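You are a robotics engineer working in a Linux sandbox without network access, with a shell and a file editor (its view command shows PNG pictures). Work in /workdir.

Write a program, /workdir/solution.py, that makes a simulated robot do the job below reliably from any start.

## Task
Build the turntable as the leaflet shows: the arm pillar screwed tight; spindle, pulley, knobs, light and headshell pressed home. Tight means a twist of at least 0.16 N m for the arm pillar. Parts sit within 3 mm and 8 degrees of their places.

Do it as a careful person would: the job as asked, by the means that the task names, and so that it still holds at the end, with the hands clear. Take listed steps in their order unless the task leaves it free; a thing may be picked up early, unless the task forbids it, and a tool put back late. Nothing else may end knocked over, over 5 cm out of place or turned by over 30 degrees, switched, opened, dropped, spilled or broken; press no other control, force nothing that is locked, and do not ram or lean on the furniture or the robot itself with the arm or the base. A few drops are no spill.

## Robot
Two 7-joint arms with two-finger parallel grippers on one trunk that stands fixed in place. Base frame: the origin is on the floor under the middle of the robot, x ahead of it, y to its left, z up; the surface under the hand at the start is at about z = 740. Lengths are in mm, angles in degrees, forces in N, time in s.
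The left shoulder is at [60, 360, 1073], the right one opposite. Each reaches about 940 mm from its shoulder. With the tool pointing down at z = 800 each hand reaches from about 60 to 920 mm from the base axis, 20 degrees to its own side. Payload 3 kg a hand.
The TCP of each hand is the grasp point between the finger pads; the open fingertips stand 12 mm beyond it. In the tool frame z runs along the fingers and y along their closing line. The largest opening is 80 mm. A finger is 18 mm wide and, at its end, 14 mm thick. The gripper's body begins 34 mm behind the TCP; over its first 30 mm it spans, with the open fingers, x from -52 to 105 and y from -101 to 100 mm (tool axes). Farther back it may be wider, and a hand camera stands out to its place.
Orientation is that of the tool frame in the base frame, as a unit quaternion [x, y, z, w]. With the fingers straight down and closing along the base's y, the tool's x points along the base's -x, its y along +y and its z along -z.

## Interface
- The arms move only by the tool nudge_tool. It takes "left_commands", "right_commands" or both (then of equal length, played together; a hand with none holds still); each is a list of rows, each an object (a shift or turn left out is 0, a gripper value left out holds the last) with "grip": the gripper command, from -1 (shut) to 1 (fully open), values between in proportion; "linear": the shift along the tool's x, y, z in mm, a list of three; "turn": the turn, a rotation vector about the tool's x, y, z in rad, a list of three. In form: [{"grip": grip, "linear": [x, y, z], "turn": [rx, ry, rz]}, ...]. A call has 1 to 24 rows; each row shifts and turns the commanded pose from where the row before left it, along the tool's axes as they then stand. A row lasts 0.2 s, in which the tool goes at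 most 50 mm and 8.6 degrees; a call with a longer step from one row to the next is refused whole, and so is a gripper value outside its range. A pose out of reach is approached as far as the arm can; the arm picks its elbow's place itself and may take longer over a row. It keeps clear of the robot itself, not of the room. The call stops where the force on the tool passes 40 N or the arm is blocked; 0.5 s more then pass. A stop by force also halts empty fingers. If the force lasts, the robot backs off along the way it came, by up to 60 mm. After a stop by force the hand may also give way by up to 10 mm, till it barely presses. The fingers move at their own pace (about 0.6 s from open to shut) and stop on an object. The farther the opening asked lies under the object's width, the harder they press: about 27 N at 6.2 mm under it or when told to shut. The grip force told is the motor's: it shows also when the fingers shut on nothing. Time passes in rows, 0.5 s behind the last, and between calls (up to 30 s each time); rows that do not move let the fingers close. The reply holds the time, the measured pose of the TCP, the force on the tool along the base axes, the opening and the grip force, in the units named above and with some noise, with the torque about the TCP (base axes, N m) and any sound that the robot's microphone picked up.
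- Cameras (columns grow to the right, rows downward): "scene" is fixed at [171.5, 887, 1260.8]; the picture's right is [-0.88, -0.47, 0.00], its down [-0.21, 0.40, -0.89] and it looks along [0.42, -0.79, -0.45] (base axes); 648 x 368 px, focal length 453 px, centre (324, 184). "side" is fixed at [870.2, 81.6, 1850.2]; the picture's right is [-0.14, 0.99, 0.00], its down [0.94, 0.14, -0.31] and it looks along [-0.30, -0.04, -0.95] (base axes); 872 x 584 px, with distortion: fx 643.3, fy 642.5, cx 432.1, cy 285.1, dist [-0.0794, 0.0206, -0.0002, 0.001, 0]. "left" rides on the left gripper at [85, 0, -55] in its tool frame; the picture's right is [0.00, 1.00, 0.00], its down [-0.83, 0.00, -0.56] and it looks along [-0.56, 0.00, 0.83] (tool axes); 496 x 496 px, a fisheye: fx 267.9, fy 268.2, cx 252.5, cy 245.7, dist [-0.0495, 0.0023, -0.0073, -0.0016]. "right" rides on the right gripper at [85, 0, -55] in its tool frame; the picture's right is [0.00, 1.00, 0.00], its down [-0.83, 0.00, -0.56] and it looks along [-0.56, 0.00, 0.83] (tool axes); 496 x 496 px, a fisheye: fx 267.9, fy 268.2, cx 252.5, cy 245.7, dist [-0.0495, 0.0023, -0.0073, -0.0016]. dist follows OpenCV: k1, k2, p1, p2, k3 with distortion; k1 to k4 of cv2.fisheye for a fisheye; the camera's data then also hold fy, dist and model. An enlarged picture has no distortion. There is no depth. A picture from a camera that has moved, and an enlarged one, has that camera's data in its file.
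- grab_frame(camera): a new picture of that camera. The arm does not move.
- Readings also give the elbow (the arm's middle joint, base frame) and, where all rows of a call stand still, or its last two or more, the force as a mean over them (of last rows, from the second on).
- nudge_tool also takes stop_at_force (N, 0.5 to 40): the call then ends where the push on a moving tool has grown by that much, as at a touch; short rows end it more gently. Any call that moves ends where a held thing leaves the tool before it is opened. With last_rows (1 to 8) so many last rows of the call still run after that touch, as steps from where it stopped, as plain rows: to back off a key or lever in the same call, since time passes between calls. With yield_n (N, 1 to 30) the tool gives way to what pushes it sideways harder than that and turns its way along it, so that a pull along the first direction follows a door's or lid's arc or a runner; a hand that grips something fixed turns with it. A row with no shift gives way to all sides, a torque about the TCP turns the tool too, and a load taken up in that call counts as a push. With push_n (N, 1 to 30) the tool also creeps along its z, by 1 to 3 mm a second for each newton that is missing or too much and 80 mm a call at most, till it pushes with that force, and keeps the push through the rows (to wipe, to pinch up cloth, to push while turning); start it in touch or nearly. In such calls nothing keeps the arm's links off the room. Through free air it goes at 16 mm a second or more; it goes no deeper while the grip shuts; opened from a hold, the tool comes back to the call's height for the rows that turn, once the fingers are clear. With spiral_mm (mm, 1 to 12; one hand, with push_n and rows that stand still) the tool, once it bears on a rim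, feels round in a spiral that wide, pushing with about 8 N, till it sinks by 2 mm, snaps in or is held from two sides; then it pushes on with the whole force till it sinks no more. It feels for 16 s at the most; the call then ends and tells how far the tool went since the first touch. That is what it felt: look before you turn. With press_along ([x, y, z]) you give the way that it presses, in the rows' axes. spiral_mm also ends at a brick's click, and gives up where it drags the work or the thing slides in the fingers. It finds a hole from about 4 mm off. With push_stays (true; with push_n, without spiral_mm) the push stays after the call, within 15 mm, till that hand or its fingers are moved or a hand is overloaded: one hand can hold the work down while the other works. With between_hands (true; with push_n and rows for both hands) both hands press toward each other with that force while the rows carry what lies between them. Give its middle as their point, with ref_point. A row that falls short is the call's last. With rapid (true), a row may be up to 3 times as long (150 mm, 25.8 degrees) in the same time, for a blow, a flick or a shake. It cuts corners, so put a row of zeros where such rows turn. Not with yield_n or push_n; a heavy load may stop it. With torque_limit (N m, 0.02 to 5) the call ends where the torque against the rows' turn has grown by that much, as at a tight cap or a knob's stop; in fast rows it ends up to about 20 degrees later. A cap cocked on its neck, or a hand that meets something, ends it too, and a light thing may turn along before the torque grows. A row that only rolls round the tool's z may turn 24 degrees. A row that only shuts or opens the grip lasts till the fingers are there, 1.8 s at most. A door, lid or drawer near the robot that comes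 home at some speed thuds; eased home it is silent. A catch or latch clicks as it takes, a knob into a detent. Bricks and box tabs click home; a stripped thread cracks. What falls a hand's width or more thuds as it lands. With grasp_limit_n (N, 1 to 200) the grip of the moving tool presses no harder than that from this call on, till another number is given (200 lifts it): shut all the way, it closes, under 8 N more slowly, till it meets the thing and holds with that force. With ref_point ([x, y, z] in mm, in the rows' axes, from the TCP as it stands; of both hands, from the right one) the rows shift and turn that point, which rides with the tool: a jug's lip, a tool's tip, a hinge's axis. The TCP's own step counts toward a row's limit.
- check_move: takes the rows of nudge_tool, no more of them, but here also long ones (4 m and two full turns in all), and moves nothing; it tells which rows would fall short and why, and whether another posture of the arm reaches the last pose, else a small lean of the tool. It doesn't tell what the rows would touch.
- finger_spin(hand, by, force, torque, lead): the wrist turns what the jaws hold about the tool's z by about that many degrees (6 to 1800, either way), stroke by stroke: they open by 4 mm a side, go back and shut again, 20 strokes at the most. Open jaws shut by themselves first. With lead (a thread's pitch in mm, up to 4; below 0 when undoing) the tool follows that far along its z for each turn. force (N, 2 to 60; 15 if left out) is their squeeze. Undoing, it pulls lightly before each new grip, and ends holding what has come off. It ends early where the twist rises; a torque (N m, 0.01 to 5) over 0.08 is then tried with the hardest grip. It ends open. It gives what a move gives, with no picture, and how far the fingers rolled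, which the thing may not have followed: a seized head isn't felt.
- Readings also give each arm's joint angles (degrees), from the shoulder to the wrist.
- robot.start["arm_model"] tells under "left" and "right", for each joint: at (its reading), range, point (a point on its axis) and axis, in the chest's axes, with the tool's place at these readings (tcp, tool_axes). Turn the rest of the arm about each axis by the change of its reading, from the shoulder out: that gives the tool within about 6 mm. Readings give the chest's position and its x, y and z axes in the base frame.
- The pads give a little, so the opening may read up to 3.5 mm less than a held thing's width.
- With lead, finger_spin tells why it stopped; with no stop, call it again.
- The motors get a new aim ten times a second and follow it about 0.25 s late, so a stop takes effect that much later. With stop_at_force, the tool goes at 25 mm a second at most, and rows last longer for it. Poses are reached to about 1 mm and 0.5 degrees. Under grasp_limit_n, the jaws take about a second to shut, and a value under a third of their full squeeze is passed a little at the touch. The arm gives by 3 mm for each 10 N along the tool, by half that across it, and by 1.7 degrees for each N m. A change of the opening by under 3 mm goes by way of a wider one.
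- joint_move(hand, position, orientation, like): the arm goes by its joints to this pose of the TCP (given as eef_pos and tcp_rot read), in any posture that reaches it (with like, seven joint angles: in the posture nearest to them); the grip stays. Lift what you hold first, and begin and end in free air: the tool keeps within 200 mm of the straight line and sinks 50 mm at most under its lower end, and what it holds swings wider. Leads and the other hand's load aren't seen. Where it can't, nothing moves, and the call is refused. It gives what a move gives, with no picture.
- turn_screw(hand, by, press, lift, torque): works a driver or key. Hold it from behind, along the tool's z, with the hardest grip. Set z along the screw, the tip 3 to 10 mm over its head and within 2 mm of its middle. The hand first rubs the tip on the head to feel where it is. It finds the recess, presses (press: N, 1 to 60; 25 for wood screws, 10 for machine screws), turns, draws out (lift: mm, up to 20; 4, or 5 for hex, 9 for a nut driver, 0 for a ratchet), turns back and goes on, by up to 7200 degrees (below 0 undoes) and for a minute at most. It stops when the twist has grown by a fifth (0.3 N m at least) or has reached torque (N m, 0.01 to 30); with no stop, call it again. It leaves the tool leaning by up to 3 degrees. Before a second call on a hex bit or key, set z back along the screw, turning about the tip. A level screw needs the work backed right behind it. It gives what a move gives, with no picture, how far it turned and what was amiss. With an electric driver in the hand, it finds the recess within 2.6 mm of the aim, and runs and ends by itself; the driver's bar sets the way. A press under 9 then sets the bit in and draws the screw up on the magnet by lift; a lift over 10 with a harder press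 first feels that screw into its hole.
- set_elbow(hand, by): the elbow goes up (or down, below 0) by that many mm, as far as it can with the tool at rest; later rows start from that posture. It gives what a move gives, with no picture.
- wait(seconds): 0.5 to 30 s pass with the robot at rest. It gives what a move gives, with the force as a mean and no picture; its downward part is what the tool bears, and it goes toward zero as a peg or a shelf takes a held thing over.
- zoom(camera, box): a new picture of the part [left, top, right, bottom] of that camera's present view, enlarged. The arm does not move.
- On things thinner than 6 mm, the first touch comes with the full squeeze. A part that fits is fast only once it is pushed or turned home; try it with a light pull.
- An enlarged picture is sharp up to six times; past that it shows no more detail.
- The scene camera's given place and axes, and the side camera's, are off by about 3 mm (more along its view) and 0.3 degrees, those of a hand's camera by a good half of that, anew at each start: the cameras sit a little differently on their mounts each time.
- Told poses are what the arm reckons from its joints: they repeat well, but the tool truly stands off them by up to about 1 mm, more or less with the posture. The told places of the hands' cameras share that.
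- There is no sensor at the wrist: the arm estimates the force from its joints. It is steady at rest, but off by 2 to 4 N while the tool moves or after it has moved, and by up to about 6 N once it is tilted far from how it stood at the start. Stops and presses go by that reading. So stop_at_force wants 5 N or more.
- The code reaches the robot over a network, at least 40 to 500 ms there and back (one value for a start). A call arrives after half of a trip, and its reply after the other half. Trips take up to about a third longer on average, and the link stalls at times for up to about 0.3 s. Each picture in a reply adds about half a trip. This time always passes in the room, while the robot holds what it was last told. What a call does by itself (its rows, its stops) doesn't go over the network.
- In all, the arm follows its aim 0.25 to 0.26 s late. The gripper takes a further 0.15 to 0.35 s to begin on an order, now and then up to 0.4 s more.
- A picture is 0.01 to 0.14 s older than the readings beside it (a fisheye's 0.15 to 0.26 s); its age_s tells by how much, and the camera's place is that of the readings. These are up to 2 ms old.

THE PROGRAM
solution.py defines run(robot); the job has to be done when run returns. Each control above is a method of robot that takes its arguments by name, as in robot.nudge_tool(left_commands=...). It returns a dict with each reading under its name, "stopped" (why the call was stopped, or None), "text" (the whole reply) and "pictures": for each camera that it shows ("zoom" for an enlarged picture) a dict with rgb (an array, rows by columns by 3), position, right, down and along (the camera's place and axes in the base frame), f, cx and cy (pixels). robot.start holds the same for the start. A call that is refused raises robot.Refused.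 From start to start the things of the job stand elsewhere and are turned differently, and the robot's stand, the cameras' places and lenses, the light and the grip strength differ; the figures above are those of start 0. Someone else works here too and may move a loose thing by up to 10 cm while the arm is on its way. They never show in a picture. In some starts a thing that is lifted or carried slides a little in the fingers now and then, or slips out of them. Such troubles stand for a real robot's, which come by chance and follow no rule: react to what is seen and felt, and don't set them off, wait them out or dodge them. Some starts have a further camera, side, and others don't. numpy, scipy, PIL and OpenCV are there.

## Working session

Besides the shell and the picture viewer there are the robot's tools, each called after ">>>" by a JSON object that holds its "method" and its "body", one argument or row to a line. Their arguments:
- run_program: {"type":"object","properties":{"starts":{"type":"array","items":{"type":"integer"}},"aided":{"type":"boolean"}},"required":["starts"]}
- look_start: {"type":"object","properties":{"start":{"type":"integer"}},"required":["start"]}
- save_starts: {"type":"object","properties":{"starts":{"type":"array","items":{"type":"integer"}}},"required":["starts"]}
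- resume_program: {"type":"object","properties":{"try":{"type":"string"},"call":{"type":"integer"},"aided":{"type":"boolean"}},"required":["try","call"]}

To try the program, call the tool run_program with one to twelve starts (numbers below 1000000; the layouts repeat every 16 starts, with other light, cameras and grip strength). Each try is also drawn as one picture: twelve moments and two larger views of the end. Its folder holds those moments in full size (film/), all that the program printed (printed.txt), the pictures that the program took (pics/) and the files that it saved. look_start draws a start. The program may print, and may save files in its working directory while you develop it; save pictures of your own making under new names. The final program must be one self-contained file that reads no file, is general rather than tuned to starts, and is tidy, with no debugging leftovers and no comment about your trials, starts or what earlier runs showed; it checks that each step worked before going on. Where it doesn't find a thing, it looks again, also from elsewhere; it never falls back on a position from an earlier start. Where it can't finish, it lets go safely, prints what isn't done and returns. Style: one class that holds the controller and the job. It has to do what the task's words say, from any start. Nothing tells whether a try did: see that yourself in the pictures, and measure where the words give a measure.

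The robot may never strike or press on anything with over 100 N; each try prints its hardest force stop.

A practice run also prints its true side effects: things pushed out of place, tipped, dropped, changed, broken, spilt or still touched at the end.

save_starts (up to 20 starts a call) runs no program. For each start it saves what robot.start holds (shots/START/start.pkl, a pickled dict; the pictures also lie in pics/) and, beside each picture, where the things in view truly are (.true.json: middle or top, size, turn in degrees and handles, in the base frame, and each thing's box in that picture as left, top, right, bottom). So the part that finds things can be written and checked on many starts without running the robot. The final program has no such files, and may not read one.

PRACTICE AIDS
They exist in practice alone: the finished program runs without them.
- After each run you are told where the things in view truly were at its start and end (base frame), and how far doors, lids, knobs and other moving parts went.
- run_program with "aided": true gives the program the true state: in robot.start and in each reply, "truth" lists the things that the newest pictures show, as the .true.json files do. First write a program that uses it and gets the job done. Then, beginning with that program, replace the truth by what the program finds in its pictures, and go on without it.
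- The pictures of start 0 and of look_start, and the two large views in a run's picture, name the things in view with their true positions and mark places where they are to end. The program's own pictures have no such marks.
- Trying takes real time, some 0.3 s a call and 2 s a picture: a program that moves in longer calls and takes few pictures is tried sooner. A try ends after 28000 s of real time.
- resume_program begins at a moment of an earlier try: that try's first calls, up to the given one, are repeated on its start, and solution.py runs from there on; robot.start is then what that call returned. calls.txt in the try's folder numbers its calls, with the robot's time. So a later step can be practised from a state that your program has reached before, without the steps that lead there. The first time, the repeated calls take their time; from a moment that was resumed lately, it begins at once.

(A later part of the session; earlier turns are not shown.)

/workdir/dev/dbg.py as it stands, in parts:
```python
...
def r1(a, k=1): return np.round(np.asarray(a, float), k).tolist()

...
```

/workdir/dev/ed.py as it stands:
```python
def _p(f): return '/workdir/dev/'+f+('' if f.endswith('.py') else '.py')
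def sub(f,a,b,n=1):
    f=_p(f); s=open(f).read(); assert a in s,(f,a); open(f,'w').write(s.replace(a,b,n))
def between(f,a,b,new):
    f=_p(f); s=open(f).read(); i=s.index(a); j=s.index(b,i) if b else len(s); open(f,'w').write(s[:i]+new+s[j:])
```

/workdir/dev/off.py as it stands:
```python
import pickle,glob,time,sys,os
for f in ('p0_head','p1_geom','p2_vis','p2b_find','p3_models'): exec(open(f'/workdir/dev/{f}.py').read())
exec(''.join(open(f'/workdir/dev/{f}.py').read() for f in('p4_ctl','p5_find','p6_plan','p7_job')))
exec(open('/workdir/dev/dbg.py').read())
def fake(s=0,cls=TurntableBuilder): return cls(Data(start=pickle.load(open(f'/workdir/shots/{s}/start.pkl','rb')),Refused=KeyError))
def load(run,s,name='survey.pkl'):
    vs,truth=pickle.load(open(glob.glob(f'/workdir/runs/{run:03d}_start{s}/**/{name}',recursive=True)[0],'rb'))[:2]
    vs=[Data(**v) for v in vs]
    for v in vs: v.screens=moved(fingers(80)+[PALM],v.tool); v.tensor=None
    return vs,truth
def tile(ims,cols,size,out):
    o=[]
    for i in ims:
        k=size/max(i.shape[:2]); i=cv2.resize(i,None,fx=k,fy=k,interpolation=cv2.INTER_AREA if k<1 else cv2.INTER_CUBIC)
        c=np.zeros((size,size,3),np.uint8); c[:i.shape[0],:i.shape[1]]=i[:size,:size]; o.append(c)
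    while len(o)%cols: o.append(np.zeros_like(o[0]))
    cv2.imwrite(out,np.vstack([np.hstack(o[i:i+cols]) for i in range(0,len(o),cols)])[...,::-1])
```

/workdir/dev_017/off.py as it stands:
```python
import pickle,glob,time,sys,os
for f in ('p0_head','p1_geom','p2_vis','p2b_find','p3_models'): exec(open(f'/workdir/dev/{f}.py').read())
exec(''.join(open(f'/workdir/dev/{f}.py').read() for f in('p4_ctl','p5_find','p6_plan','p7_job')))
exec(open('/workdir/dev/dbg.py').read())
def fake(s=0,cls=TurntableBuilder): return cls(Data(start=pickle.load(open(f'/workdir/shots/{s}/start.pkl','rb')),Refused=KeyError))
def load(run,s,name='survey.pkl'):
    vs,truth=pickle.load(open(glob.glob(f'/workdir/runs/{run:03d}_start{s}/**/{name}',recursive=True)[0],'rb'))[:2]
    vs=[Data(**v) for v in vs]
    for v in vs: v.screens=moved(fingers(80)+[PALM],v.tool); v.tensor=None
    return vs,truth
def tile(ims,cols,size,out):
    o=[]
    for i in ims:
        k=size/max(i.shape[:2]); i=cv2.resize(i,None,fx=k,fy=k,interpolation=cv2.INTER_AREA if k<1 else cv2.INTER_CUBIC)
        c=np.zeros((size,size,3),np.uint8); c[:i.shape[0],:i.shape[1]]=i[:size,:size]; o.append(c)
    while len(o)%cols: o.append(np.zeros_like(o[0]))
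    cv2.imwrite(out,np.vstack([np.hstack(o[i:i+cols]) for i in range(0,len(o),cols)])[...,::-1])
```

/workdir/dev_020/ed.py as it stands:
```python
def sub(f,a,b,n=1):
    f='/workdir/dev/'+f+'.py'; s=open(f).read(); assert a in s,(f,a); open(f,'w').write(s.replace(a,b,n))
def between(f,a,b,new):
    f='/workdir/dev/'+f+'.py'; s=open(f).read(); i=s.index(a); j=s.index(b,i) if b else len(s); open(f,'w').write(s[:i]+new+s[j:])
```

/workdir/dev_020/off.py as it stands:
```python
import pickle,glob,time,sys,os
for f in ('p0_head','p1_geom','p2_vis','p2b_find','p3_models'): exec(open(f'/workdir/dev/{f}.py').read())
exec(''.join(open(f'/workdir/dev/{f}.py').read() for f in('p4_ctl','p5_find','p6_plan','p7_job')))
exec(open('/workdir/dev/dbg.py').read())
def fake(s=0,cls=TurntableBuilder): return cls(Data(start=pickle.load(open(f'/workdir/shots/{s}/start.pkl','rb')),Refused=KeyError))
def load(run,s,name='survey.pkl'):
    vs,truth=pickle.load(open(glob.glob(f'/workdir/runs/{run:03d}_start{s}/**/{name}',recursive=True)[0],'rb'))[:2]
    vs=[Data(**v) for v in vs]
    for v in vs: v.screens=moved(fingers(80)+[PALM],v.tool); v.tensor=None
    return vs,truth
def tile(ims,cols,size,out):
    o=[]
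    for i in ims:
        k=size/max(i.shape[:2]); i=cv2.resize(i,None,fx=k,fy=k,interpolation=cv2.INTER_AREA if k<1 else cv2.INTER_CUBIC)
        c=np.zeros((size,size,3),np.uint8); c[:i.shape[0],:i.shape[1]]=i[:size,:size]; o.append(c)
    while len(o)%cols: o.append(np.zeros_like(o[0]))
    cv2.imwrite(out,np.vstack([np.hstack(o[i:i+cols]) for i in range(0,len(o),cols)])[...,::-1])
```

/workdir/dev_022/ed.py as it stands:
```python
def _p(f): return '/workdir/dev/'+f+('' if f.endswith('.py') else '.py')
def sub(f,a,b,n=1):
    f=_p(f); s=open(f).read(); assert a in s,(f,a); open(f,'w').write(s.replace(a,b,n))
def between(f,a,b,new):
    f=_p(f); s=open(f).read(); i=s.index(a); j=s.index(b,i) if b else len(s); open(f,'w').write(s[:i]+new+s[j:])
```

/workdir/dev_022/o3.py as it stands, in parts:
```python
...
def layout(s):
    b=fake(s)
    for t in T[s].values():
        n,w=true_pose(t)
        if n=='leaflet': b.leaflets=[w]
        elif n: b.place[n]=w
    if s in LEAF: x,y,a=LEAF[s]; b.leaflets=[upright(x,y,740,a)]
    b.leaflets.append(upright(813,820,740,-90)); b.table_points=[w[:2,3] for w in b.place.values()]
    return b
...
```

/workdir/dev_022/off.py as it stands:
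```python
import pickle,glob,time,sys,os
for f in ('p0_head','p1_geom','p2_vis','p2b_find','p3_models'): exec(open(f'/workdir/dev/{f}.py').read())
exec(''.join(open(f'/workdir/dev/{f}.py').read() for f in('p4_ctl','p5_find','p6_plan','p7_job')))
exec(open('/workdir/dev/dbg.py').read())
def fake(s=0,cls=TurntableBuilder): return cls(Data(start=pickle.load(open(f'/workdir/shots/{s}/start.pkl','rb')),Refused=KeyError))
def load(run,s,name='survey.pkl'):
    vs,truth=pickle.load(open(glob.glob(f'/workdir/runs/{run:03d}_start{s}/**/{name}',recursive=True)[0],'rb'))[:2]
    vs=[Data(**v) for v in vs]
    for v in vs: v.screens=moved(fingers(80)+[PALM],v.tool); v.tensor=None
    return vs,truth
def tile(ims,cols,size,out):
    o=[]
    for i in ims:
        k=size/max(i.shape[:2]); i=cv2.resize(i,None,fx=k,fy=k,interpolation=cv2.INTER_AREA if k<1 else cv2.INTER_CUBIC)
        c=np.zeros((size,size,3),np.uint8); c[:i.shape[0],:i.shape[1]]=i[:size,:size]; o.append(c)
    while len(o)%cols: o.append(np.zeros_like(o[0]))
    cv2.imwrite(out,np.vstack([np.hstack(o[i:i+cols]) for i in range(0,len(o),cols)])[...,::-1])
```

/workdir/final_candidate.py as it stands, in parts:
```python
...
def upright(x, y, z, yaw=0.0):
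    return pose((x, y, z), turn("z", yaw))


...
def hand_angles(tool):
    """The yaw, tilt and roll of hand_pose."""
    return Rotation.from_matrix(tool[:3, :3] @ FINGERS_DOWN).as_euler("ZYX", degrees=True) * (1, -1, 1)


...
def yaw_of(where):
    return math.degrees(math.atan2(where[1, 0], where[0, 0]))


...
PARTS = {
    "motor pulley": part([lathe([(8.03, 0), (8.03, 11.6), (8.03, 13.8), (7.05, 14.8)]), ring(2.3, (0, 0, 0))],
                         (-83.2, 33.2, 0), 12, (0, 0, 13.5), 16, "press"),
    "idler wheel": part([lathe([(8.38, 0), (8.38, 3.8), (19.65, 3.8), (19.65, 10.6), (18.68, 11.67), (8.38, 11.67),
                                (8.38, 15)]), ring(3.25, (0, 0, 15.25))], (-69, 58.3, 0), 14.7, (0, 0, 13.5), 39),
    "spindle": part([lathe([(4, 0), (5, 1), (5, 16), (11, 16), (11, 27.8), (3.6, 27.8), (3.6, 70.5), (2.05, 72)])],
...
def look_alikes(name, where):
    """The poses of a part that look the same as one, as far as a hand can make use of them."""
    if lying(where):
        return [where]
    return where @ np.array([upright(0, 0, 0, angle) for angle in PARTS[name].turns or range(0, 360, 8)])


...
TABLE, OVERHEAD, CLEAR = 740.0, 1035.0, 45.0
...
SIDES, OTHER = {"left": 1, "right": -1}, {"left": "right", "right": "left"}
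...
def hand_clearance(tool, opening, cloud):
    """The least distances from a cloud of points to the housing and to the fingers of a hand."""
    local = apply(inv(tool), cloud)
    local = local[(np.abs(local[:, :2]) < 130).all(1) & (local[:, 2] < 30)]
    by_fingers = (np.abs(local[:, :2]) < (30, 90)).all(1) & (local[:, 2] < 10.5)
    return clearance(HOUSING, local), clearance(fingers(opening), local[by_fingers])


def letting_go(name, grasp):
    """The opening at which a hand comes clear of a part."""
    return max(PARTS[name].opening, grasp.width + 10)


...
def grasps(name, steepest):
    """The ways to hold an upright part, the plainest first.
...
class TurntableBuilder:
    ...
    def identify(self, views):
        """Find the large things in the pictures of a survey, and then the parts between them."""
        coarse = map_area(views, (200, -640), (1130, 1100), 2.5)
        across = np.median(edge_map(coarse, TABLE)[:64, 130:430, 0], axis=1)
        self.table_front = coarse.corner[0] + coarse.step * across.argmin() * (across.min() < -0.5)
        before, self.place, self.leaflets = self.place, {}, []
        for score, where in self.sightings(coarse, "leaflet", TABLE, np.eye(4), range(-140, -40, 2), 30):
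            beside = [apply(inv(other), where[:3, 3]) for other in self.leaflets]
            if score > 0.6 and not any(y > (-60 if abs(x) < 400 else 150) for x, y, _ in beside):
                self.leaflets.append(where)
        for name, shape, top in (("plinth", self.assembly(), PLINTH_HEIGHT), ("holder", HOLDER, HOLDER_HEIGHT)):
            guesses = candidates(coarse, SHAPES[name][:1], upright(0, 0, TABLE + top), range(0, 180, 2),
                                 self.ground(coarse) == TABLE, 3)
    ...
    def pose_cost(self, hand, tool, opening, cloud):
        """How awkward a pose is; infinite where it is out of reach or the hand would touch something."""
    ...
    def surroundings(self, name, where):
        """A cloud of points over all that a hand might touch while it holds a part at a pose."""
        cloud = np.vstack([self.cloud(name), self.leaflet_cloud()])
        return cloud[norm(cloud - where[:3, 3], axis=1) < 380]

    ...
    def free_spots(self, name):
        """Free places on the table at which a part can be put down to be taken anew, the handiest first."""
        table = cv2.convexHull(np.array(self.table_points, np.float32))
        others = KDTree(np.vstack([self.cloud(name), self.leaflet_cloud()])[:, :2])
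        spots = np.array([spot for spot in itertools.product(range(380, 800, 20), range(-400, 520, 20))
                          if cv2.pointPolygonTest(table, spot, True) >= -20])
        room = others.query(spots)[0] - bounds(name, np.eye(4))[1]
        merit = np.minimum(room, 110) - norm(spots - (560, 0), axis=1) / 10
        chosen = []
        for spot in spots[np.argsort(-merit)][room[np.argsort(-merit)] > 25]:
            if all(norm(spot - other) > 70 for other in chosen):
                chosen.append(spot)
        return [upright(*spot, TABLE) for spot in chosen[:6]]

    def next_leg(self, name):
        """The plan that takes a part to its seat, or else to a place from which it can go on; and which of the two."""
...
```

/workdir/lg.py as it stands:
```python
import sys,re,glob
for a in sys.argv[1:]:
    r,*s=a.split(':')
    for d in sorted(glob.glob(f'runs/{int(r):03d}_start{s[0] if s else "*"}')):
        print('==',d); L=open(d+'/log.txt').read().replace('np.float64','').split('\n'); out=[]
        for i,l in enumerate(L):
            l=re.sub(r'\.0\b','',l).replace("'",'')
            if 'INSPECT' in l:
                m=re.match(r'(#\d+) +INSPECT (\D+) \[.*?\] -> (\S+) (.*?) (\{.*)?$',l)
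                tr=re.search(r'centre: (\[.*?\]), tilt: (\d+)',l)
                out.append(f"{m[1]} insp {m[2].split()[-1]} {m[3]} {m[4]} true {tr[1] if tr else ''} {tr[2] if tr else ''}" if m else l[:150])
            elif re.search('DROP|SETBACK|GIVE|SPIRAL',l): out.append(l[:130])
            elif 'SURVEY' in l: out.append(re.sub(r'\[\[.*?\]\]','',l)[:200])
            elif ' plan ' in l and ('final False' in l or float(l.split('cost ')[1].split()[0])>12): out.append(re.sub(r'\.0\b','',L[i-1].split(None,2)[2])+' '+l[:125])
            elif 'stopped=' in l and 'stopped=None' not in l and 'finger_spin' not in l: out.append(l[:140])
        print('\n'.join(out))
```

>>> {"method": "run_program", "body": {
  "starts": [18,19,20,44]
}}

```text
start 18: the program ran to its end; ended at 1586 s after 861 calls; force stops 0; side effects: none; picture: runs/025_start18/film.png
truly, at the start (base frame, mm): turntable plinth middle [552.0, 80.0, 769.0], turned 174.0 degrees; idler wheel middle [750.0, 322.0, 747.0], turned -86.0 degrees; platter middle [624.0, 304.0, 760.0], turned 175.0 degrees; record weight middle [849.0, -265.0, 751.0], turned -128.0 degrees; arm rest middle [677.0, -145.0, 781.0], turned -101.0 degrees; tonearm middle [674.0, -206.0, 773.0], turned -101.0 degrees; counterweight middle [602.0, -280.0, 751.0], turned -94.0 degrees; spindle middle [748.0, -127.0, 780.0], turned 179.0 degrees; motor pulley middle [807.0, 355.0, 748.0], turned 46.0 degrees; arm pillar middle [430.0, -319.0, 766.0], turned 38.0 degrees; headshell middle [636.0, -332.0, 750.0], turned -88.0 degrees; stylus light middle [431.0, -219.0, 765.0], turned 65.0 degrees; volume knob middle [612.0, 462.0, 749.0], turned 26.0 degrees; pitch knob middle [672.0, 478.0, 749.0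], turned 82.0 degrees; turntable parts holder middle [671.0, -175.0, 757.0], turned -101.0 degrees; yellow filter middle [535.0, 555.0, 748.0], turned -90.0 degrees
truly, at the end (base frame, mm): turntable plinth middle [553.0, 81.0, 769.0], turned 175.0 degrees; idler wheel middle [616.0, 16.0, 792.0], turned -175.0 degrees; platter middle [592.0, 69.0, 807.0], turned 157.0 degrees; record weight middle [592.0, 69.0, 838.0], turned -61.0 degrees; arm rest middle [455.0, 107.0, 805.0], turned -6.0 degrees; tonearm middle [451.0, 63.0, 831.0], turned 174.0 degrees; counterweight middle [445.0, 5.0, 832.0], turned -6.0 degrees; spindle middle [592.0, 69.0, 804.0], turned -168.0 degrees; motor pulley middle [633.0, 40.0, 792.0], turned -20.0 degrees; arm pillar middle [448.0, 32.0, 810.0], turned 142.0 degrees; headshell middle [461.0, 153.0, 828.0], turned 173.0 degrees; stylus light middle [542.0, 171.0, 799.0], turned 106.0 degrees; volume knob middle [680.0, 148.0, 793.0], turned 25.0 degrees; pitch knob middle [499.0, 167.0, 793.0], turned 80.0 degrees; yellow filter middle [535.0, 555.0, 748.0], turned -90.0 degrees; red filter middle [565.0, 620.0, 748.0], turned -90.0 degrees
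Setback: the right hand did not get where it should: it fell short.
Setback: the arm pillar has slipped from the right hand.
Setback: the arm pillar has slipped from the right hand.
The turntable is built.

start 19: the program ran to its end; ended at 1007 s after 662 calls; force stops 0; side effects: none; picture: runs/025_start19/film.png
truly, at the start (base frame, mm): turntable plinth middle [595.0, 68.0, 769.0], turned -92.0 degrees; idler wheel middle [734.0, 431.0, 747.0], turned 2.0 degrees; platter middle [587.0, 341.0, 760.0], turned -85.0 degrees; record weight middle [411.0, -289.0, 751.0], turned -94.0 degrees; arm rest middle [565.0, -132.0, 781.0], turned -85.0 degrees; tonearm middle [579.0, -191.0, 773.0], turned -85.0 degrees; counterweight middle [617.0, -289.0, 751.0], turned -84.0 degrees; spindle middle [842.0, -365.0, 776.0], turned 132.0 degrees; motor pulley middle [765.0, 38.0, 748.0], turned 16.0 degrees; arm pillar middle [644.0, -383.0, 766.0], turned -12.0 degrees; headshell middle [556.0, -290.0, 750.0], turned -70.0 degrees; stylus light middle [508.0, -247.0, 765.0], turned 0.0 degrees; volume knob middle [785.0, 423.0, 749.0], turned 45.0 degrees; pitch knob middle [793.0, 302.0, 749.0], turned 26.0 degrees; leaflet middle [909.0, 48.0, 873.0], turned -92.0 degrees; turntable parts holder middle [567.0, -162.0, 757.0], turned -85.0 degrees
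truly, at the end (base frame, mm): turntable plinth middle [594.0, 68.0, 769.0], turned -92.0 degrees; idler wheel middle [655.0, 135.0, 792.0], turned -26.0 degrees; platter middle [603.0, 108.0, 807.0], turned -104.0 degrees; record weight middle [603.0, 108.0, 838.0], turned -66.0 degrees; arm rest middle [573.0, -31.0, 805.0], turned -92.0 degrees; tonearm middle [618.0, -33.0, 831.0], turned -91.0 degrees; counterweight middle [675.0, -34.0, 832.0], turned -92.0 degrees; spindle middle [604.0, 108.0, 804.0], turned -175.0 degrees; motor pulley middle [630.0, 150.0, 792.0], turned -20.0 degrees; arm pillar middle [648.0, -34.0, 810.0], turned 18.0 degrees; headshell middle [529.0, -30.0, 827.0], turned -91.0 degrees; stylus light middle [504.0, 52.0, 799.0], turned 20.0 degrees; volume knob middle [520.0, 191.0, 793.0], turned 16.0 degrees; pitch knob middle [511.0, 9.0, 793.0], turned -49.0 degrees; yellow filter middle [535.0, 555.0, 748.0], turned -90.0 degrees; red filter middle [565.0, 620.0, 748.0], turned -90.0 degrees
The turntable is built.

start 20: the program ran to its end; ended at 1239 s after 799 calls; force stops 0; side effects: none; picture: runs/025_start20/film.png
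truly, at the start (base frame, mm): turntable plinth middle [580.0, 200.0, 769.0], turned 156.0 degrees; idler wheel middle [811.0, 311.0, 747.0], turned -5.0 degrees; platter middle [606.0, 481.0, 760.0], turned -96.0 degrees; record weight middle [680.0, -265.0, 751.0], turned 58.0 degrees; arm rest middle [743.0, -28.0, 781.0], turned -102.0 degrees; tonearm middle [740.0, -89.0, 773.0], turned -102.0 degrees; counterweight middle [592.0, -126.0, 751.0], turned -83.0 degrees; spindle middle [921.0, -84.0, 776.0], turned -146.0 degrees; motor pulley middle [780.0, 78.0, 748.0], turned -19.0 degrees; arm pillar middle [517.0, -69.0, 766.0], turned -25.0 degrees; headshell middle [599.0, -214.0, 750.0], turned -106.0 degrees; stylus light middle [586.0, -262.0, 765.0], turned 65.0 degrees; volume knob middle [845.0, 218.0, 749.0], turned -75.0 degrees; pitch knob middle [813.0, 488.0, 749.0], turned 108.0 degrees; turntable parts holder middle [737.0, -58.0, 757.0], turned -102.0 degrees; leaflet middle [1006.0, 181.0, 873.0], turned -90.0 degrees
truly, at the end (base frame, mm): turntable plinth middle [579.0, 200.0, 769.0], turned 156.0 degrees; idler wheel middle [619.0, 119.0, 792.0], turned -121.0 degrees; platter middle [613.0, 177.0, 807.0], turned -132.0 degrees; record weight middle [613.0, 176.0, 838.0], turned 94.0 degrees; arm rest middle [494.0, 256.0, 805.0], turned -24.0 degrees; tonearm middle [476.0, 216.0, 831.0], turned 157.0 degrees; counterweight middle [454.0, 162.0, 832.0], turned 160.0 degrees; spindle middle [612.0, 177.0, 804.0], turned 170.0 degrees; motor pulley middle [642.0, 136.0, 792.0], turned 28.0 degrees; arm pillar middle [464.0, 188.0, 810.0], turned 1.0 degrees; headshell middle [512.0, 298.0, 827.0], turned 157.0 degrees; stylus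 light middle [597.0, 290.0, 799.0], turned 93.0 degrees; volume knob middle [721.0, 224.0, 793.0], turned -71.0 degrees; pitch knob middle [555.0, 299.0, 793.0], turned 104.0 degrees; yellow filter middle [635.0, 655.0, 748.0], turned -90.0 degrees; red filter middle [665.0, 720.0, 748.0], turned -90.0 degrees
Setback: the counterweight has slipped from the right hand.
The turntable is built.

start 44: the program ran to its end; ended at 690 s after 410 calls; force stops 0; side effects: none; picture: runs/025_start44/film.png
truly, at the start (base frame, mm): turntable plinth middle [615.0, 72.0, 769.0], turned -7.0 degrees; idler wheel middle [816.0, 376.0, 747.0], turned 94.0 degrees; platter middle [520.0, 350.0, 760.0], turned -121.0 degrees; record weight middle [911.0, -316.0, 751.0], turned 108.0 degrees; arm rest middle [594.0, -131.0, 781.0], turned -109.0 degrees; tonearm middle [583.0, -190.0, 773.0], turned -109.0 degrees; counterweight middle [674.0, -317.0, 751.0], turned -91.0 degrees; spindle middle [896.0, -252.0, 776.0], turned -46.0 degrees; motor pulley middle [660.0, 267.0, 748.0], turned -83.0 degrees; arm pillar middle [560.0, -368.0, 766.0], turned -78.0 degrees; headshell middle [459.0, -277.0, 750.0], turned -78.0 degrees; stylus light middle [809.0, -334.0, 765.0], turned -80.0 degrees; volume knob middle [710.0, 345.0, 749.0], turned 89.0 degrees; pitch knob middle [669.0, 319.0, 749.0], turned 30.0 degrees; turntable parts holder middle [584.0, -159.0, 757.0], turned -109.0 degrees; leaflet middle [888.0, 41.0, 873.0], turned -88.0 degrees
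truly, at the end (base frame, mm): turntable plinth middle [615.0, 73.0, 769.0], turned -7.0 degrees; idler wheel middle [554.0, 139.0, 792.0], turned 23.0 degrees; platter middle [520.0, 350.0, 760.0], turned -121.0 degrees; record weight middle [911.0, -316.0, 751.0], turned 108.0 degrees; arm rest middle [594.0, -131.0, 781.0], turned -109.0 degrees; tonearm middle [583.0, -190.0, 773.0], turned -109.0 degrees; counterweight middle [674.0, -317.0, 751.0], turned -91.0 degrees; spindle middle [577.0, 86.0, 804.0], turned -29.0 degrees; motor pulley middle [537.0, 116.0, 792.0], turned -105.0 degrees; arm pillar middle [560.0, -368.0, 766.0], turned -78.0 degrees; headshell middle [459.0, -277.0, 750.0], turned -78.0 degrees; stylus light middle [624.0, -18.0, 800.0], turned -46.0 degrees; volume knob middle [486.0, 10.0, 793.0], turned 25.0 degrees; pitch knob middle [666.0, -16.0, 793.0], turned -114.0 degrees; yellow filter middle [535.0, 555.0, 748.0], turned -90.0 degrees; red filter middle [565.0, 620.0, 748.0], turned -90.0 degrees
Setback: there is no way to take the arm pillar to its seat.
Setback: there is no way to take the arm pillar to its seat.
GUARD
Not fitted: arm pillar, arm rest, platter, record weight, tonearm, headshell, counterweight.
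```

```bash
cd /workdir && python3 lg.py 25 | cut -c1-170; grep -h "SEATED [hc]" runs/025_start*/log.txt; for s in 18 19 20; do sed -n '/INSTALL headshell held=True/,$p' runs/025_start$s/log.txt | grep advance | sed 's/\.0\b//g; s/grip.*//' | cut -c1-130; done
```

```text
== runs/025_start18
#51 SURVEY 162s  doubtful [] missing [] off []
#124   nudge_tool stopped=stopped in row 2 (left hand): it sank and bears again, or is held from two sides; the commanded pose is now the me
#124   SPIRAL [[0.1, 1.9, -13.2]]
#174   SPIRAL [[0.2, 1.3, -4.9]]
#184 SETBACK the right hand did not get where it should: it fell short
#380   nudge_tool stopped=stopped in row 12 (right hand): the held thing left the tool; the commanded pose is now the measured one heard=Non
#381 SETBACK the arm pillar has slipped from the right hand
#422 SURVEY 72s  doubtful [] missing [] off []
#427 insp pillar 0.79 ([429.1, -316.1, 766.7], 0) true  
#442   nudge_tool stopped=stopped in row 13 (right hand): the held thing left the tool; the commanded pose is now the measured one heard=Non
#443 SETBACK the arm pillar has slipped from the right hand
#484 SURVEY 83s  doubtful [arm pillar] missing [arm pillar] off []
#489 insp pillar 0.64 ([504.6, -369.6, 751.7], 107) true  
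lean 107 -> 27 width 30 open 44 #489   plan right cost 10 final False [-35, -50, 0] [45, 30, -0] [-6.7, -0, 15.4] [484, -355, 759] [412, -188, 747]
#532 insp pillar 0.67 ([408.8, -190.7, 766.3], 0) true  
== runs/025_start19
#49 SURVEY 165s  doubtful [] missing [] off []
#128   nudge_tool stopped=stopped in row 2 (left hand): it sank and bears again, or is held from two sides; the commanded pose is now the me
#128   SPIRAL [[-1.1, 0.7, -12.6]]
== runs/025_start20
#49 SURVEY 161s  doubtful [] missing [] off []
#148   nudge_tool stopped=stopped in row 2 (left hand): it sank and bears again, or is held from two sides; the commanded pose is now the me
#148   SPIRAL [[0, 0.7, -6.6]]
lean 0 -> 0 width 8 open 32 #156   plan right cost 51.6 final True [-166, -45, -0] [150, -45, -0] [0, 3.5, 62.5] [920, -85, 740] [612, 176, 768]
#425   nudge_tool stopped=stopped in row 2 (right hand): it sank and bears again, or is held from two sides; the commanded pose is now the m
#425   SPIRAL [[0.3, 1.5, -11.8]]
#644   nudge_tool stopped=stopped in row 14 (right hand): the held thing left the tool; the commanded pose is now the measured one heard=thu
#645 SETBACK the counterweight has slipped from the right hand
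#687 SURVEY 21s  doubtful [] missing [] off []
#695 insp counterweight 0.56 ([591.3, -126.8, 751.5], 90) true  
lean 90 -> 10 width 18 open 32 #695   plan left cost 9.2 final False [-83, 30, 0] [-83, -50, -0] [14.4, -0, 16] [593, -138, 752] [500, -22, 742]
#738 insp counterweight 0.52 ([500.1, -22.2, 751.6], 0) true  
== runs/025_start44
#50 SURVEY 165s  doubtful [] missing [] off []
#126   nudge_tool stopped=stopped in row 2 (left hand): it sank and bears again, or is held from two sides; the commanded pose is now the me
#126   SPIRAL [[0.1, 3.1, -14.1]]
lean 0 -> 0 width 8 open 32 #134   plan right cost 16.8 final True [42, 20, -0] [59, 20, 0] [0, 0, 53.4] [896, -252, 740] [576, 85, 768]
#314 SETBACK there is no way to take the arm pillar to its seat
#355 SURVEY 74s  doubtful [headshell] missing [] off []
#360 insp pillar 0.82 ([560.4, -367.3, 766.1], 0) true  
#360 SETBACK there is no way to take the arm pillar to its seat
#401 SURVEY 78s  doubtful [] missing [] off []
#407 insp pillar 0.69 ([559.8, -367.2, 766.6], 0) true  
#407 SETBACK there is no way to take the arm pillar to its seat
#811   SEATED headshell [-0.3, -2.6, 0.6] true None
#855   SEATED counterweight [0.6, 0.4, 0.1] true None
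#859   SEATED headshell [-0.9, -2.9, 0.5] true None
#607   SEATED headshell [-1.1, -1.1, -0.1] true None
#650   SEATED counterweight [-0.5, -0.8, -1.1] true None
#658   SEATED headshell [1.4, -0.1, 0.7] true None
#625   SEATED headshell [0.1, -1.8, 0.1] true None
#783   SEATED counterweight [-0.6, 1.9, -0.3] true None
#790   SEATED counterweight [-0.6, -0.0, 0.0] true None
#797   SEATED headshell [1.3, -0.8, 0.4] true None
#795   advance 13.4:0 12:0 10.7:0 9.1:-0 8.6:3 8.6:6 7.4:-0 
#808   advance 14.5:0 13:0 11.2:0 9.8:1 8.8:1 8.6:4 6.1:4 4.7:5 4.3:5 3.4:7 0.5:6 0.9:1 
#852   advance 30.4:0 29:-1 27.5:-0 25.8:-0 24:-1 23.1:-1 22.4:2 19.5:-1 15.6:-2 11.6:-1 8.2:-1 3.5:-0 2.2:0 1:0 0:0 
#589   advance 14.1:0 12.7:-1 10.9:0 9.6:0 8.8:1 7.1:4 7:8 7:10 7:3 
#604   advance 15.3:0 14.2:0 11.9:-0 10.9:-1 9.6:-1 7.8:-0 6.5:0 5.1:1 4:3 2.9:4 2.4:5 0.6:5 -1.5:6 -1:1 
#647   advance 29.9:0 28.9:2 27.7:1 25.9:1 24.3:3 23.4:3 21.8:2 17.4:1 13.4:1 9.6:2 5.4:2 4.3:3 2.5:2 0.9:2 0:1 
#622   advance 14.4:0 12.4:1 11:1 9.5:1 8.3:1 6.7:2 5.8:3 4.8:5 3.5:7 2:6 0.3:6 0.4:1 
#731   advance 15.9:0 14.8:1 12.9:0 11.7:-1 10:-1 8.9:-0 7.1:0 5.5:0 4:1 2.8:0 1.3:1 -0.1:1 -0.2:6 -0.1:1 
#780   advance 30:0 27.9:0 27.1:0 25:0 23.9:0 22.1:0 21:0 17.2:1 13.1:0 8.7:0 4.7:-0 3.6:0 1.8:0 0:-0 
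```

```bash
cd /workdir && export OMP_NUM_THREADS=1 OPENBLAS_NUM_THREADS=1; cat > /tmp/t.py <<'EOF'
exec(open('/workdir/dev/off.py').read())
S=pickle.load(open('/workdir/runs/025_start44/states.pkl','rb')); st=pickle.loads(S[314])
b=fake(0); vars(b).update(st); n='arm pillar'
print([(r1(w[:3,3]),yaw_of(w)) for w in b.leaflets], b.table_front, r1(b.place[n][:3,3]), r1(b.place['plinth'][:3,3]))
seats=look_alikes(n,b.place['plinth']@PARTS[n].seat); cloud=b.surroundings(n,seats[0])
g=grasps(n,0)[0]
for s in seats[::3]:
    T=s@g.hold; print(r1(hand_angles(T),0), r1(hand_clearance(T,letting_go(n,g),cloud)), [round(b.pose_cost(h,T,letting_go(n,g),cloud),1) for h in SIDES])
print(len(grasps(n,0)), [r1(s[:2,3]) for s in b.free_spots(n)])
S=pickle.load(open('/workdir/runs/021_start28/states.pkl','rb')); st=pickle.loads(S[429]); print([(r1(w[:3,3]),yaw_of(w)) for w in st['leaflets']], r1(st['place']['plinth'][:3,3]))
EOF
timeout 500 python3 /tmp/t.py; sed -n '/INSTALL arm pillar/,/SURVEY/p' runs/021_start28/log.txt | sed -n '/#473/,$p' | cut -c1-200 | head -24
```

```text
[([814.7, 820.1, 739.4], -90.16004983872399), ([794.3, 40.7, 739.3], -87.98038614156724)] 237.5 [561.2, -367.6, 739.4] [615.2, 71.9, 784.1]
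[83.0, -0.0, 0.0] [17.7, 15.8] [np.float64(4.5), inf]
[107.0, -0.0, 0.0] [16.1, 15.9] [inf, inf]
[131.0, 0.0, 0.0] [21.6, 15.9] [inf, inf]
[155.0, 0.0, 0.0] [26.3, 15.9] [4.1, inf]
[179.0, 0.0, 0.0] [22.3, 15.9] [np.float64(2.5), inf]
[-157.0, 0.0, 0.0] [23.6, 15.8] [np.float64(1.5), inf]
[-133.0, 0.0, -0.0] [26.0, 15.9] [0.9, inf]
[-109.0, 0.0, -0.0] [16.0, 15.9] [np.float64(1.1), inf]
[-85.0, 0.0, -0.0] [19.0, 15.9] [np.float64(0.7), inf]
[-61.0, 0.0, -0.0] [19.7, 15.9] [np.float64(0.6), inf]
[-37.0, -0.0, -0.0] [35.7, 15.8] [0.4, inf]
[-13.0, -0.0, -0.0] [42.2, 15.9] [0.5, inf]
[11.0, -0.0, -0.0] [42.2, 15.9] [0.7, inf]
[35.0, -0.0, -0.0] [42.2, 15.9] [1.2, inf]
[59.0, -0.0, 0.0] [22.9, 15.9] [np.float64(2.4), inf]
8 [[740.0, 380.0], [560.0, -380.0], [700.0, 300.0], [780.0, -280.0], [560.0, -300.0], [760.0, -360.0]]
[([792.7, 39.9, 738.8], -88.15417243236051), ([811.8, 822.4, 739.1], -89.86014462034012)] [614.4, 73.1, 784.1]
#473   SEEK arm pillar 1s [(np.float64(0.71), [660.0, 259.0, 767.0], 0), (np.float64(0.09), [651.0, 251.0, 751.0], 107), (np.float64(0.09), [662.0, 241.0, 751.0], 107), (np.float64(0.08), [672.0, 249.
#473   INSPECT arm pillar [660.0, 260.0, 766.0] -> 0.71 ([659.6, 258.9, 766.7], 0) {'centre': [660.0, 260.0, 766.0], 'tilt': 0, 'yaw': 140.0}
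#473   0s lean 0 -> 0 width 30 open 54
#473   plan left cost 0.9 final True [-78.0, -0.0, 0.0] [-37.0, -0.0, -0.0] [0.0, 0.0, 20.0] [660.0, 259.0, 741.0] [721.0, 118.0, 784.0]
#476   f92 arm pillar: 0.80 at [660.3, 259.5, 740.7] d [0.2, -0.0, -0.0] rot [0.0, 0.0, 0.0] err [0.3, -0.5, 0.7] tilt 0
#476   f93 arm pillar: 0.80 at [660.3, 259.4, 740.6] d [0.2, -0.1, -0.2] rot [0.1, 0.1, -0.0] err [0.3, -0.6, 0.6] tilt 0
#478   f94 arm pillar: 0.43 at [658.4, 260.4, 740.7] d [0.0, -0.0, -0.0] rot [-0.1, 0.0, -0.0] err [-1.6, 0.4, 0.7] tilt 0
#478   f95 arm pillar: 0.44 at [658.4, 260.3, 740.4] d [0.0, -0.2, -0.3] rot [0.0, 0.1, -0.0] err [-1.6, 0.3, 0.4] tilt 0
#486   f96 arm pillar: 0.65 at [659.6, 258.9, 740.7] d [-0.3, 0.5, 0.0] rot [0.0, 0.0, 0.0] err [-0.4, -1.1, 0.7] tilt 0
#486   f97 arm pillar: 0.73 at [659.4, 259.4, 740.9] d [-0.4, 0.9, 0.2] rot [1.7, 0.6, -0.0] err [-0.6, -0.6, 0.9] tilt 0
#488   f98 held arm pillar: 0.60 at [658.3, 259.5, 741.2] d [-1.0, -0.0, 0.0] rot [0.1, 0.6, 0.0] err [-0.7, 0.5, 1.2] tilt 0
#488 INSTALL arm pillar held=True sim 750 real 1210
#491   f99 plinth wide: 0.77 at [614.6, 72.7, 784.1] d [0.3, -0.4, 0.0] rot [-0.0, -0.0, -0.4] err [-0.4, -0.3, 0.1] tilt 0
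#491   f100 plinth near: 0.70 at [614.8, 73.1, 784.2] d [0.2, 0.4, 0.0] rot [0.0, -0.0, 0.0] err [-0.2, 0.1, 0.2] tilt 0
#492   f101 held arm pillar: 0.65 at [720.6, 118.1, 835.4] d [-0.2, -0.0, 0.5] rot [-0.1, 1.5, 0.0] err [0.6, 0.1, 1.4] tilt 0
#509   advance 16.7:0 14.6:0 13.6:-0 12.2:-0 10.6:1 9.3:1 7.8:2 3.8:0 3.8:4 3.8:6 3.8:10 3.8:3 grip 28.9 26.0
#510   finger_spin stopped=None heard=None 1090.0 [44.8, 40.0]
#511   finger_spin stopped=None heard=None 910.0 [45.1, 40.0]
#512   finger_spin stopped=None heard=None 900.0 [45.4, 40.0]
#513   finger_spin stopped=None heard=None 900.0 [28.1, 40.0]
#516 SETBACK the arm pillar does not get tight
#556 SURVEY 63s [[793.0, 40.0], [812.0, 822.0]] doubtful ['arm pillar', 'tonearm'] missing [] off []
#556 INSTALL arm pillar held=False sim 1100 real 1714
#562   SEEK arm pillar 2s [(np.float64(0.69), [719.0, 116.0, 812.0], 0), (np.float64(0.69), [719.0, 116.0, 811.0], 0), (np.float64(0.67), [719.0, 116.0, 811.0], 0), (np.float64(0.57), [719.0, 116.0, 8
```

```bash
cd /workdir && for d in runs/020_start* runs/021_start* runs/025_start{18,19,20}; do echo "$d: $(grep -B1 -m1 finger_spin $d/log.txt | head -1 | grep -o 'advance.*grip' | awk '{print $(NF-2)}') $(grep finger_spin $d/log.txt | sed -E 's/.*stopped=(None|[^:]*: .{0,38}).*heard=\S+ (\S+).*/\1 \2;/' | sed 's/stopped in[^:]*: //' | tr '\n' ' ' | cut -c1-200)"; done; sed -n '/#562/,/INSTALL arm rest/p' runs/021_start28/log.txt | grep -E "plan|advance|finger|seated" | cut -c1-250
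```

```text
runs/020_start1: 3.8:7 None 1060.0; #346   finger_spin stopped=the twist at the wrist rose to the torque asked for heard=None 21.0 [29.0, 46.0] 
runs/020_start13: 2.6:8 None 1030.0; #351   finger_spin stopped=the twist at the wrist rose to the torque asked for heard=None 69.0 [29.1, 44.7] 
runs/020_start6: 3.7:9 None 1060.0; #413   finger_spin stopped=the twist at the wrist rose to the torque asked for heard=None 2.0 [28.7, 44.9] 
runs/020_start9: 3.8:10 None 1030.0; #339   finger_spin stopped=the twist at the wrist rose to the torque asked for heard=None 41.0 [28.6, 44.9] 
runs/021_start10: 3.9:9 None 1060.0; #354   finger_spin stopped=the twist at the wrist rose to the torque asked for heard=None 27.0 [29.2, 45.0] 
runs/021_start11: 3.4:10 None 1050.0; #368   finger_spin stopped=the twist at the wrist rose to the torque asked for heard=None 130.0 [28.4, 45.2] 
runs/021_start14: 4.4:9 None 1050.0; #398   finger_spin stopped=the twist at the wrist rose to the torque asked for heard=None 129.0 [28.9, 44.8] 
runs/021_start15: 4.1:9 None 1050.0; None 541.0; #347   finger_spin stopped=the twist at the wrist rose to the torque asked for heard=None 300.0 [28.3, 44.9] 
runs/021_start28: 3.8:10 None 1090.0; None 910.0; None 900.0; None 900.0; #583   finger_spin stopped=the twist at the wrist rose to the torque asked for heard=None 17.0 [44.8, 40.0] 
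runs/021_start7: 3.9:11 None 1040.0; #341   finger_spin stopped=the twist at the wrist rose to the torque asked for heard=None 183.0 [29.1, 45.8] 
runs/021_start8: 4.5:9 #342   finger_spin stopped=the twist at the wrist rose to the torque asked for heard=None 1061.0 [45.1, 23.4] 
runs/025_start18:  None 1110.0; #574   finger_spin stopped=the twist at the wrist rose to the torque asked for heard=None 184.0 [66.6, 40.0] 
runs/025_start19:  None 1040.0; #367   finger_spin stopped=the twist at the wrist rose to the torque asked for heard=None 22.0 [28.2, 45.0] 
runs/025_start20:  None 1110.0; #382   finger_spin stopped=the twist at the wrist rose to the torque asked for heard=None 48.0 [45.0, 17.6] 
#562   plan left cost 0.8 final True [-37.0, -0.0, -0.0] [-37.0, -0.0, -0.0] [0.0, 0.0, 20.0] [719.0, 116.0, 786.0] [719.0, 117.0, 784.0]
#582   advance 1.5:0 1.5:4 1.5:6 1.5:10 1.5:2 grip 29.2 25.7
#583   finger_spin stopped=the twist at the wrist rose to the torque asked for heard=None 17.0 [44.8, 40.0]
#587   f109 seated arm pillar: 0.73 at [719.0, 115.8, 785.7] d [-0.1, -0.0, -0.2] rot [0.2, -0.0, 0.0] err [0.0, -0.2, 1.7] tilt 0
```

```bash
cd /workdir && sed -n '/^#15[0-9] INSTALL/,/INSTALL stylus/p' runs/025_start18/log.txt | grep -v " f[0-9]* spindle" | sed 's/\.0\b//g' | cut -c1-200 | head -30; awk '$NF>1.6 || $(NF-1)>1.6' runs/025_start18/moves.txt | head; grep -n "" runs/025_start18/calls.txt | sed -n '178,186p' | cut -c1-200
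```

```text
#150 INSTALL spindle held=True sim 258 real 489
#153   f32 plinth wide: 0.84 at [551.6, 82.1, 784.1] d [-0.3, 1.9, 0] rot [0, -0, 0.4] 
#154   f33 plinth near: 0.99 at [551.6, 82.3, 784.1] d [-0, 0.2, 0] rot [0, -0, 0] 
#155   f34 held spindle: 0.71 at [590.7, 69.5, 822.3] d [0.1, 0, 2] rot [-0.2, 3.7, 0] 
#173   advance 21:0 19.9:0 18.1:0 16.7:0 15.5:0 13.7:0 12.3:1 12.3:8 12.3:9 12.2:13 12.1:14 11.9:18 5.4:-6 grip 6.7 28.1
#173   cross 0,-0 -0.2,0.2 -0.1,-0.1 -0.2,-0 -0.2,0.1 0,0.1 -0.1,-0.3 -0.3,-0.4 -0.3,-0.6
#174   SPIRAL [[0.2, 1.3, -4.9]]
#180   nudge_tool stopped=None heard=snap  [49, 6.7]
#181   advance -0.7:0 -0.7:3 -0.7:5 -0.9:9 -3:8 -3.9:8 -3.9:4 grip 6.7 27.7
#181   cross -1,-1.4 -1,-1.3 -1,-1.3 -1,-1.3 -0.9,-1.6 -1.1,-1.5 -1.1,-1.5
#184 SETBACK the right hand did not get where it should: it fell short
#184 INSTALL spindle held=False sim 327 real 590
#184   0s lean 0 -> 0 width 8 open 32
#184   plan left cost 0.8 final True [-48, 0, 0] [-48, 0, 0] [0, 0, 43] [591, 70, 768] [591, 70, 768]
#202   f41 held spindle: 0.57 at [590.7, 67.1, 769] d [-0.3, -0.2, -0] rot [0.3, 0.1, -0] 
#202 INSTALL spindle held=True sim 357 real 617
#210   advance -0:0 -0:2 -0:7 -0.1:9 -0.6:11 -0.7:14 -0.8:17 -0.8:4 grip 6.7 28
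#210   cross 0.2,2.9 0.2,2.9 0.2,3 0.1,3.1 -0.4,3.5 -0.6,3.7 -0.8,3.8 -0.8,3.8
#214   f42 seated spindle: 0.74 at [590.1, 68, 768.6] d [-0.7, 1.3, -1.6] rot [-0.2, -0.3, -0] 
#214   SEATED spindle [0, 2.5, 0.4] true None
#235   advance 24.3:0 22.7:-0 21.3:0 19.8:1 15.7:2 11.3:2 7.4:2 3.2:1 2.6:3 2.6:6 2.6:8 2.7:12 2.7:15 2.7:17 2.7:21 2.5:23 2.6:25 2.6:28 2.6:8 grip 0 21.6
#235   cross -0.7,0.5 -0.4,-0.2 -0.5,-0.2 -0.3,-0.2 -0.4,-0.2 -0.4,-0.4 -0.4,-0.1 -0.5,-0.4 -0.1,-0.3
#239   f43 seated spindle: 0.72 at [590.2, 68.1, 769.1] d [-0.7, 1.1, -3] rot [-0.3, -0.3, -0] 
#239   SEATED spindle [-0.1, 2.4, 1] true None
#239 INSTALL stylus light held=False sim 411 real 675
left [612.0, 15.0, 852.0] [-104.0, 0.0, 0.0] -27 562 [16.0, 35.0, 18.0, 104.0, -15.0, 43.0, -63.0] 1.8 0.3
left [614.0, 16.0, 841.0] [-104.0, 0.0, 1.0] -27 560 [16.0, 36.0, 18.0, 104.0, -16.0, 40.0, -62.0] 2.1 0.1
right [582.0, 70.0, 847.0] [58.0, 3.0, -0.0] 26 580 [26.0, 38.0, 15.0, 99.0, -13.0, 41.0, -11.0] 9.6 0.8
right [378.0, -539.0, 1037.0] [-0.0, 0.0, -0.0] 16 324 [-15.0, -32.0, -14.0, 154.0, -9.0, 57.0, -22.0] 3.2 0.3
left [590.0, 68.0, 853.0] [-48.0, 1.0, 0.0] 26 515 [9.0, 29.0, 20.0, 115.0, -16.0, 37.0, -8.0] 2.3 0.0
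left [591.0, 70.0, 893.0] [-48.0, -0.0, -0.0] 26 519 [8.0, 25.0, 21.0, 115.0, -13.0, 43.0, -11.0] 3.6 0.2
left [545.0, 169.0, 868.0] [-40.0, -6.0, 1.0] 27 454 [5.0, 17.0, 17.0, 129.0, -12.0, 41.0, -9.0] 2.8 0.6
left [499.0, 166.0, 850.0] [-8.0, -0.0, -0.0] 61 394 [10.0, 13.0, 12.0, 141.0, -6.0, 27.0, 20.0] 1.8 0.2
left [681.0, 146.0, 852.0] [-16.0, -0.0, -0.0] 48 571 [11.0, 35.0, 9.0, 102.0, -7.0, 44.0, 7.0] 2.0 0.3
right [432.0, -302.0, 856.0] [28.0, 0.0, -0.0] 26 288 [5.0, -2.0, 4.0, 161.0, 0.0, 21.0, -20.0] 334.2 36.0
178:178 317.0 s nudge_tool
179:179 318.4 s nudge_tool
180:180 319.8 s nudge_tool
181:181 321.2 s nudge_tool
182:182 323.0 s nudge_tool
183:183 325.4 s nudge_tool
184:184 326.8 s nudge_tool
185:185 333.1 s nudge_tool
186:186 334.5 s nudge_tool
```

```bash
cd /workdir && cat > /tmp/e.py <<'EOF'
exec(open('/workdir/dev/ed.py').read())
sub('p5_find',' * across.argmin() * (across.min() < -0.5)',' * across.argmin()')
sub('p6_plan','''        table = cv2.convexHull(np.array(self.table_points, np.float32))
''','''        front = [(self.table_front + 130, y) for y in (-220, 220)]
        table = cv2.convexHull(np.array(self.table_points + front, np.float32))
''')
sub('p6_plan','''[room[np.argsort(-merit)] > 25]''','''[room[np.argsort(-merit)] > 15]''')
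sub('p6_plan','''        return [upright(*spot, TABLE) for spot in chosen[:6]]''','''        return [upright(*spot, TABLE) for spot in chosen[:8]]''')
sub('o3','''b.table_points=[''','''b.table_front=285 if b.leaflets[0][0,3]>835 else 235; b.table_points=[''')
EOF
python3 /tmp/e.py; export OMP_NUM_THREADS=1 OPENBLAS_NUM_THREADS=1; cat > /tmp/t.py <<'EOF'
exec(open('/workdir/dev/off.py').read())
S=pickle.load(open('/workdir/runs/025_start44/states.pkl','rb')); st=pickle.loads(S[314])
b=fake(0); vars(b).update(st); n='arm pillar'
print([r1(s[:2,3]) for s in b.free_spots(n)]); t=time.time(); p,f=b.next_leg(n); print(p.cost,f,time.time()-t,p.hand,r1(p.target[:3,3]),r1(hand_angles(p.target@p.grasp.hold)))
EOF
timeout 200 python3 /tmp/t.py; (timeout 350 python3 dev/o3.py 0 1 2 3 4 5 6 7 > /tmp/a.txt 2>&1 & timeout 350 python3 dev/o3.py 8 9 10 11 12 13 14 15 > /tmp/b.txt 2>&1; wait); cat /tmp/a.txt /tmp/b.txt | sed 's/\.0\b//g' | cut -c1-330
```

```text
[[740.0, 380.0], [380.0, -100.0], [380.0, 200.0], [560.0, -380.0], [380.0, 120.0], [380.0, 40.0], [380.0, -180.0], [700.0, 300.0]]
0.7767340650237214 False 12.042771100997925 right [380.0, -180.0, 740.0] [50.0, -0.0, 0.0]
0 11s 2 record weight r c23 t30 y50 w-9 o14 s713
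1 2s 1 
2 2s 2 
3 2s 2 
4 3s 2 spindle r c58 t-50 y-174 w-108 o14 s715
5 11s 1 idler wheel l c15 t20 y18 w59 o14 s714; arm pillar r c1 t-0 y26 w26 o14 s672 relay [380, -240]
6 14s 2 volume knob l c45 t30 y-62 w-28 o36 s712; headshell r c3 t-0 y32 w18 o14 s447 relay [460, -300]
7 3s 2 
8 2s 2 
9 8s 2 record weight r c67 t-55 y-134 w152 o14 s716
10 3s 2 
11 3s 2 
12 16s 2 spindle r c18 t20 y50 w-5 o14 s715; arm pillar r c1 t-0 y18 w26 o14 s426 relay [380, -180]; record weight r c14 t20 y2 w46 o14 s714; counterweight r c1 t-0 y-1 w50 o14 s539 relay [380, -100]
13 2s 1 spindle r c18 t25 y-6 w67 o14 s716; volume knob l c18 t25 y-6 w38 o14 s716
14 2s 2 
15 3s 1 
```

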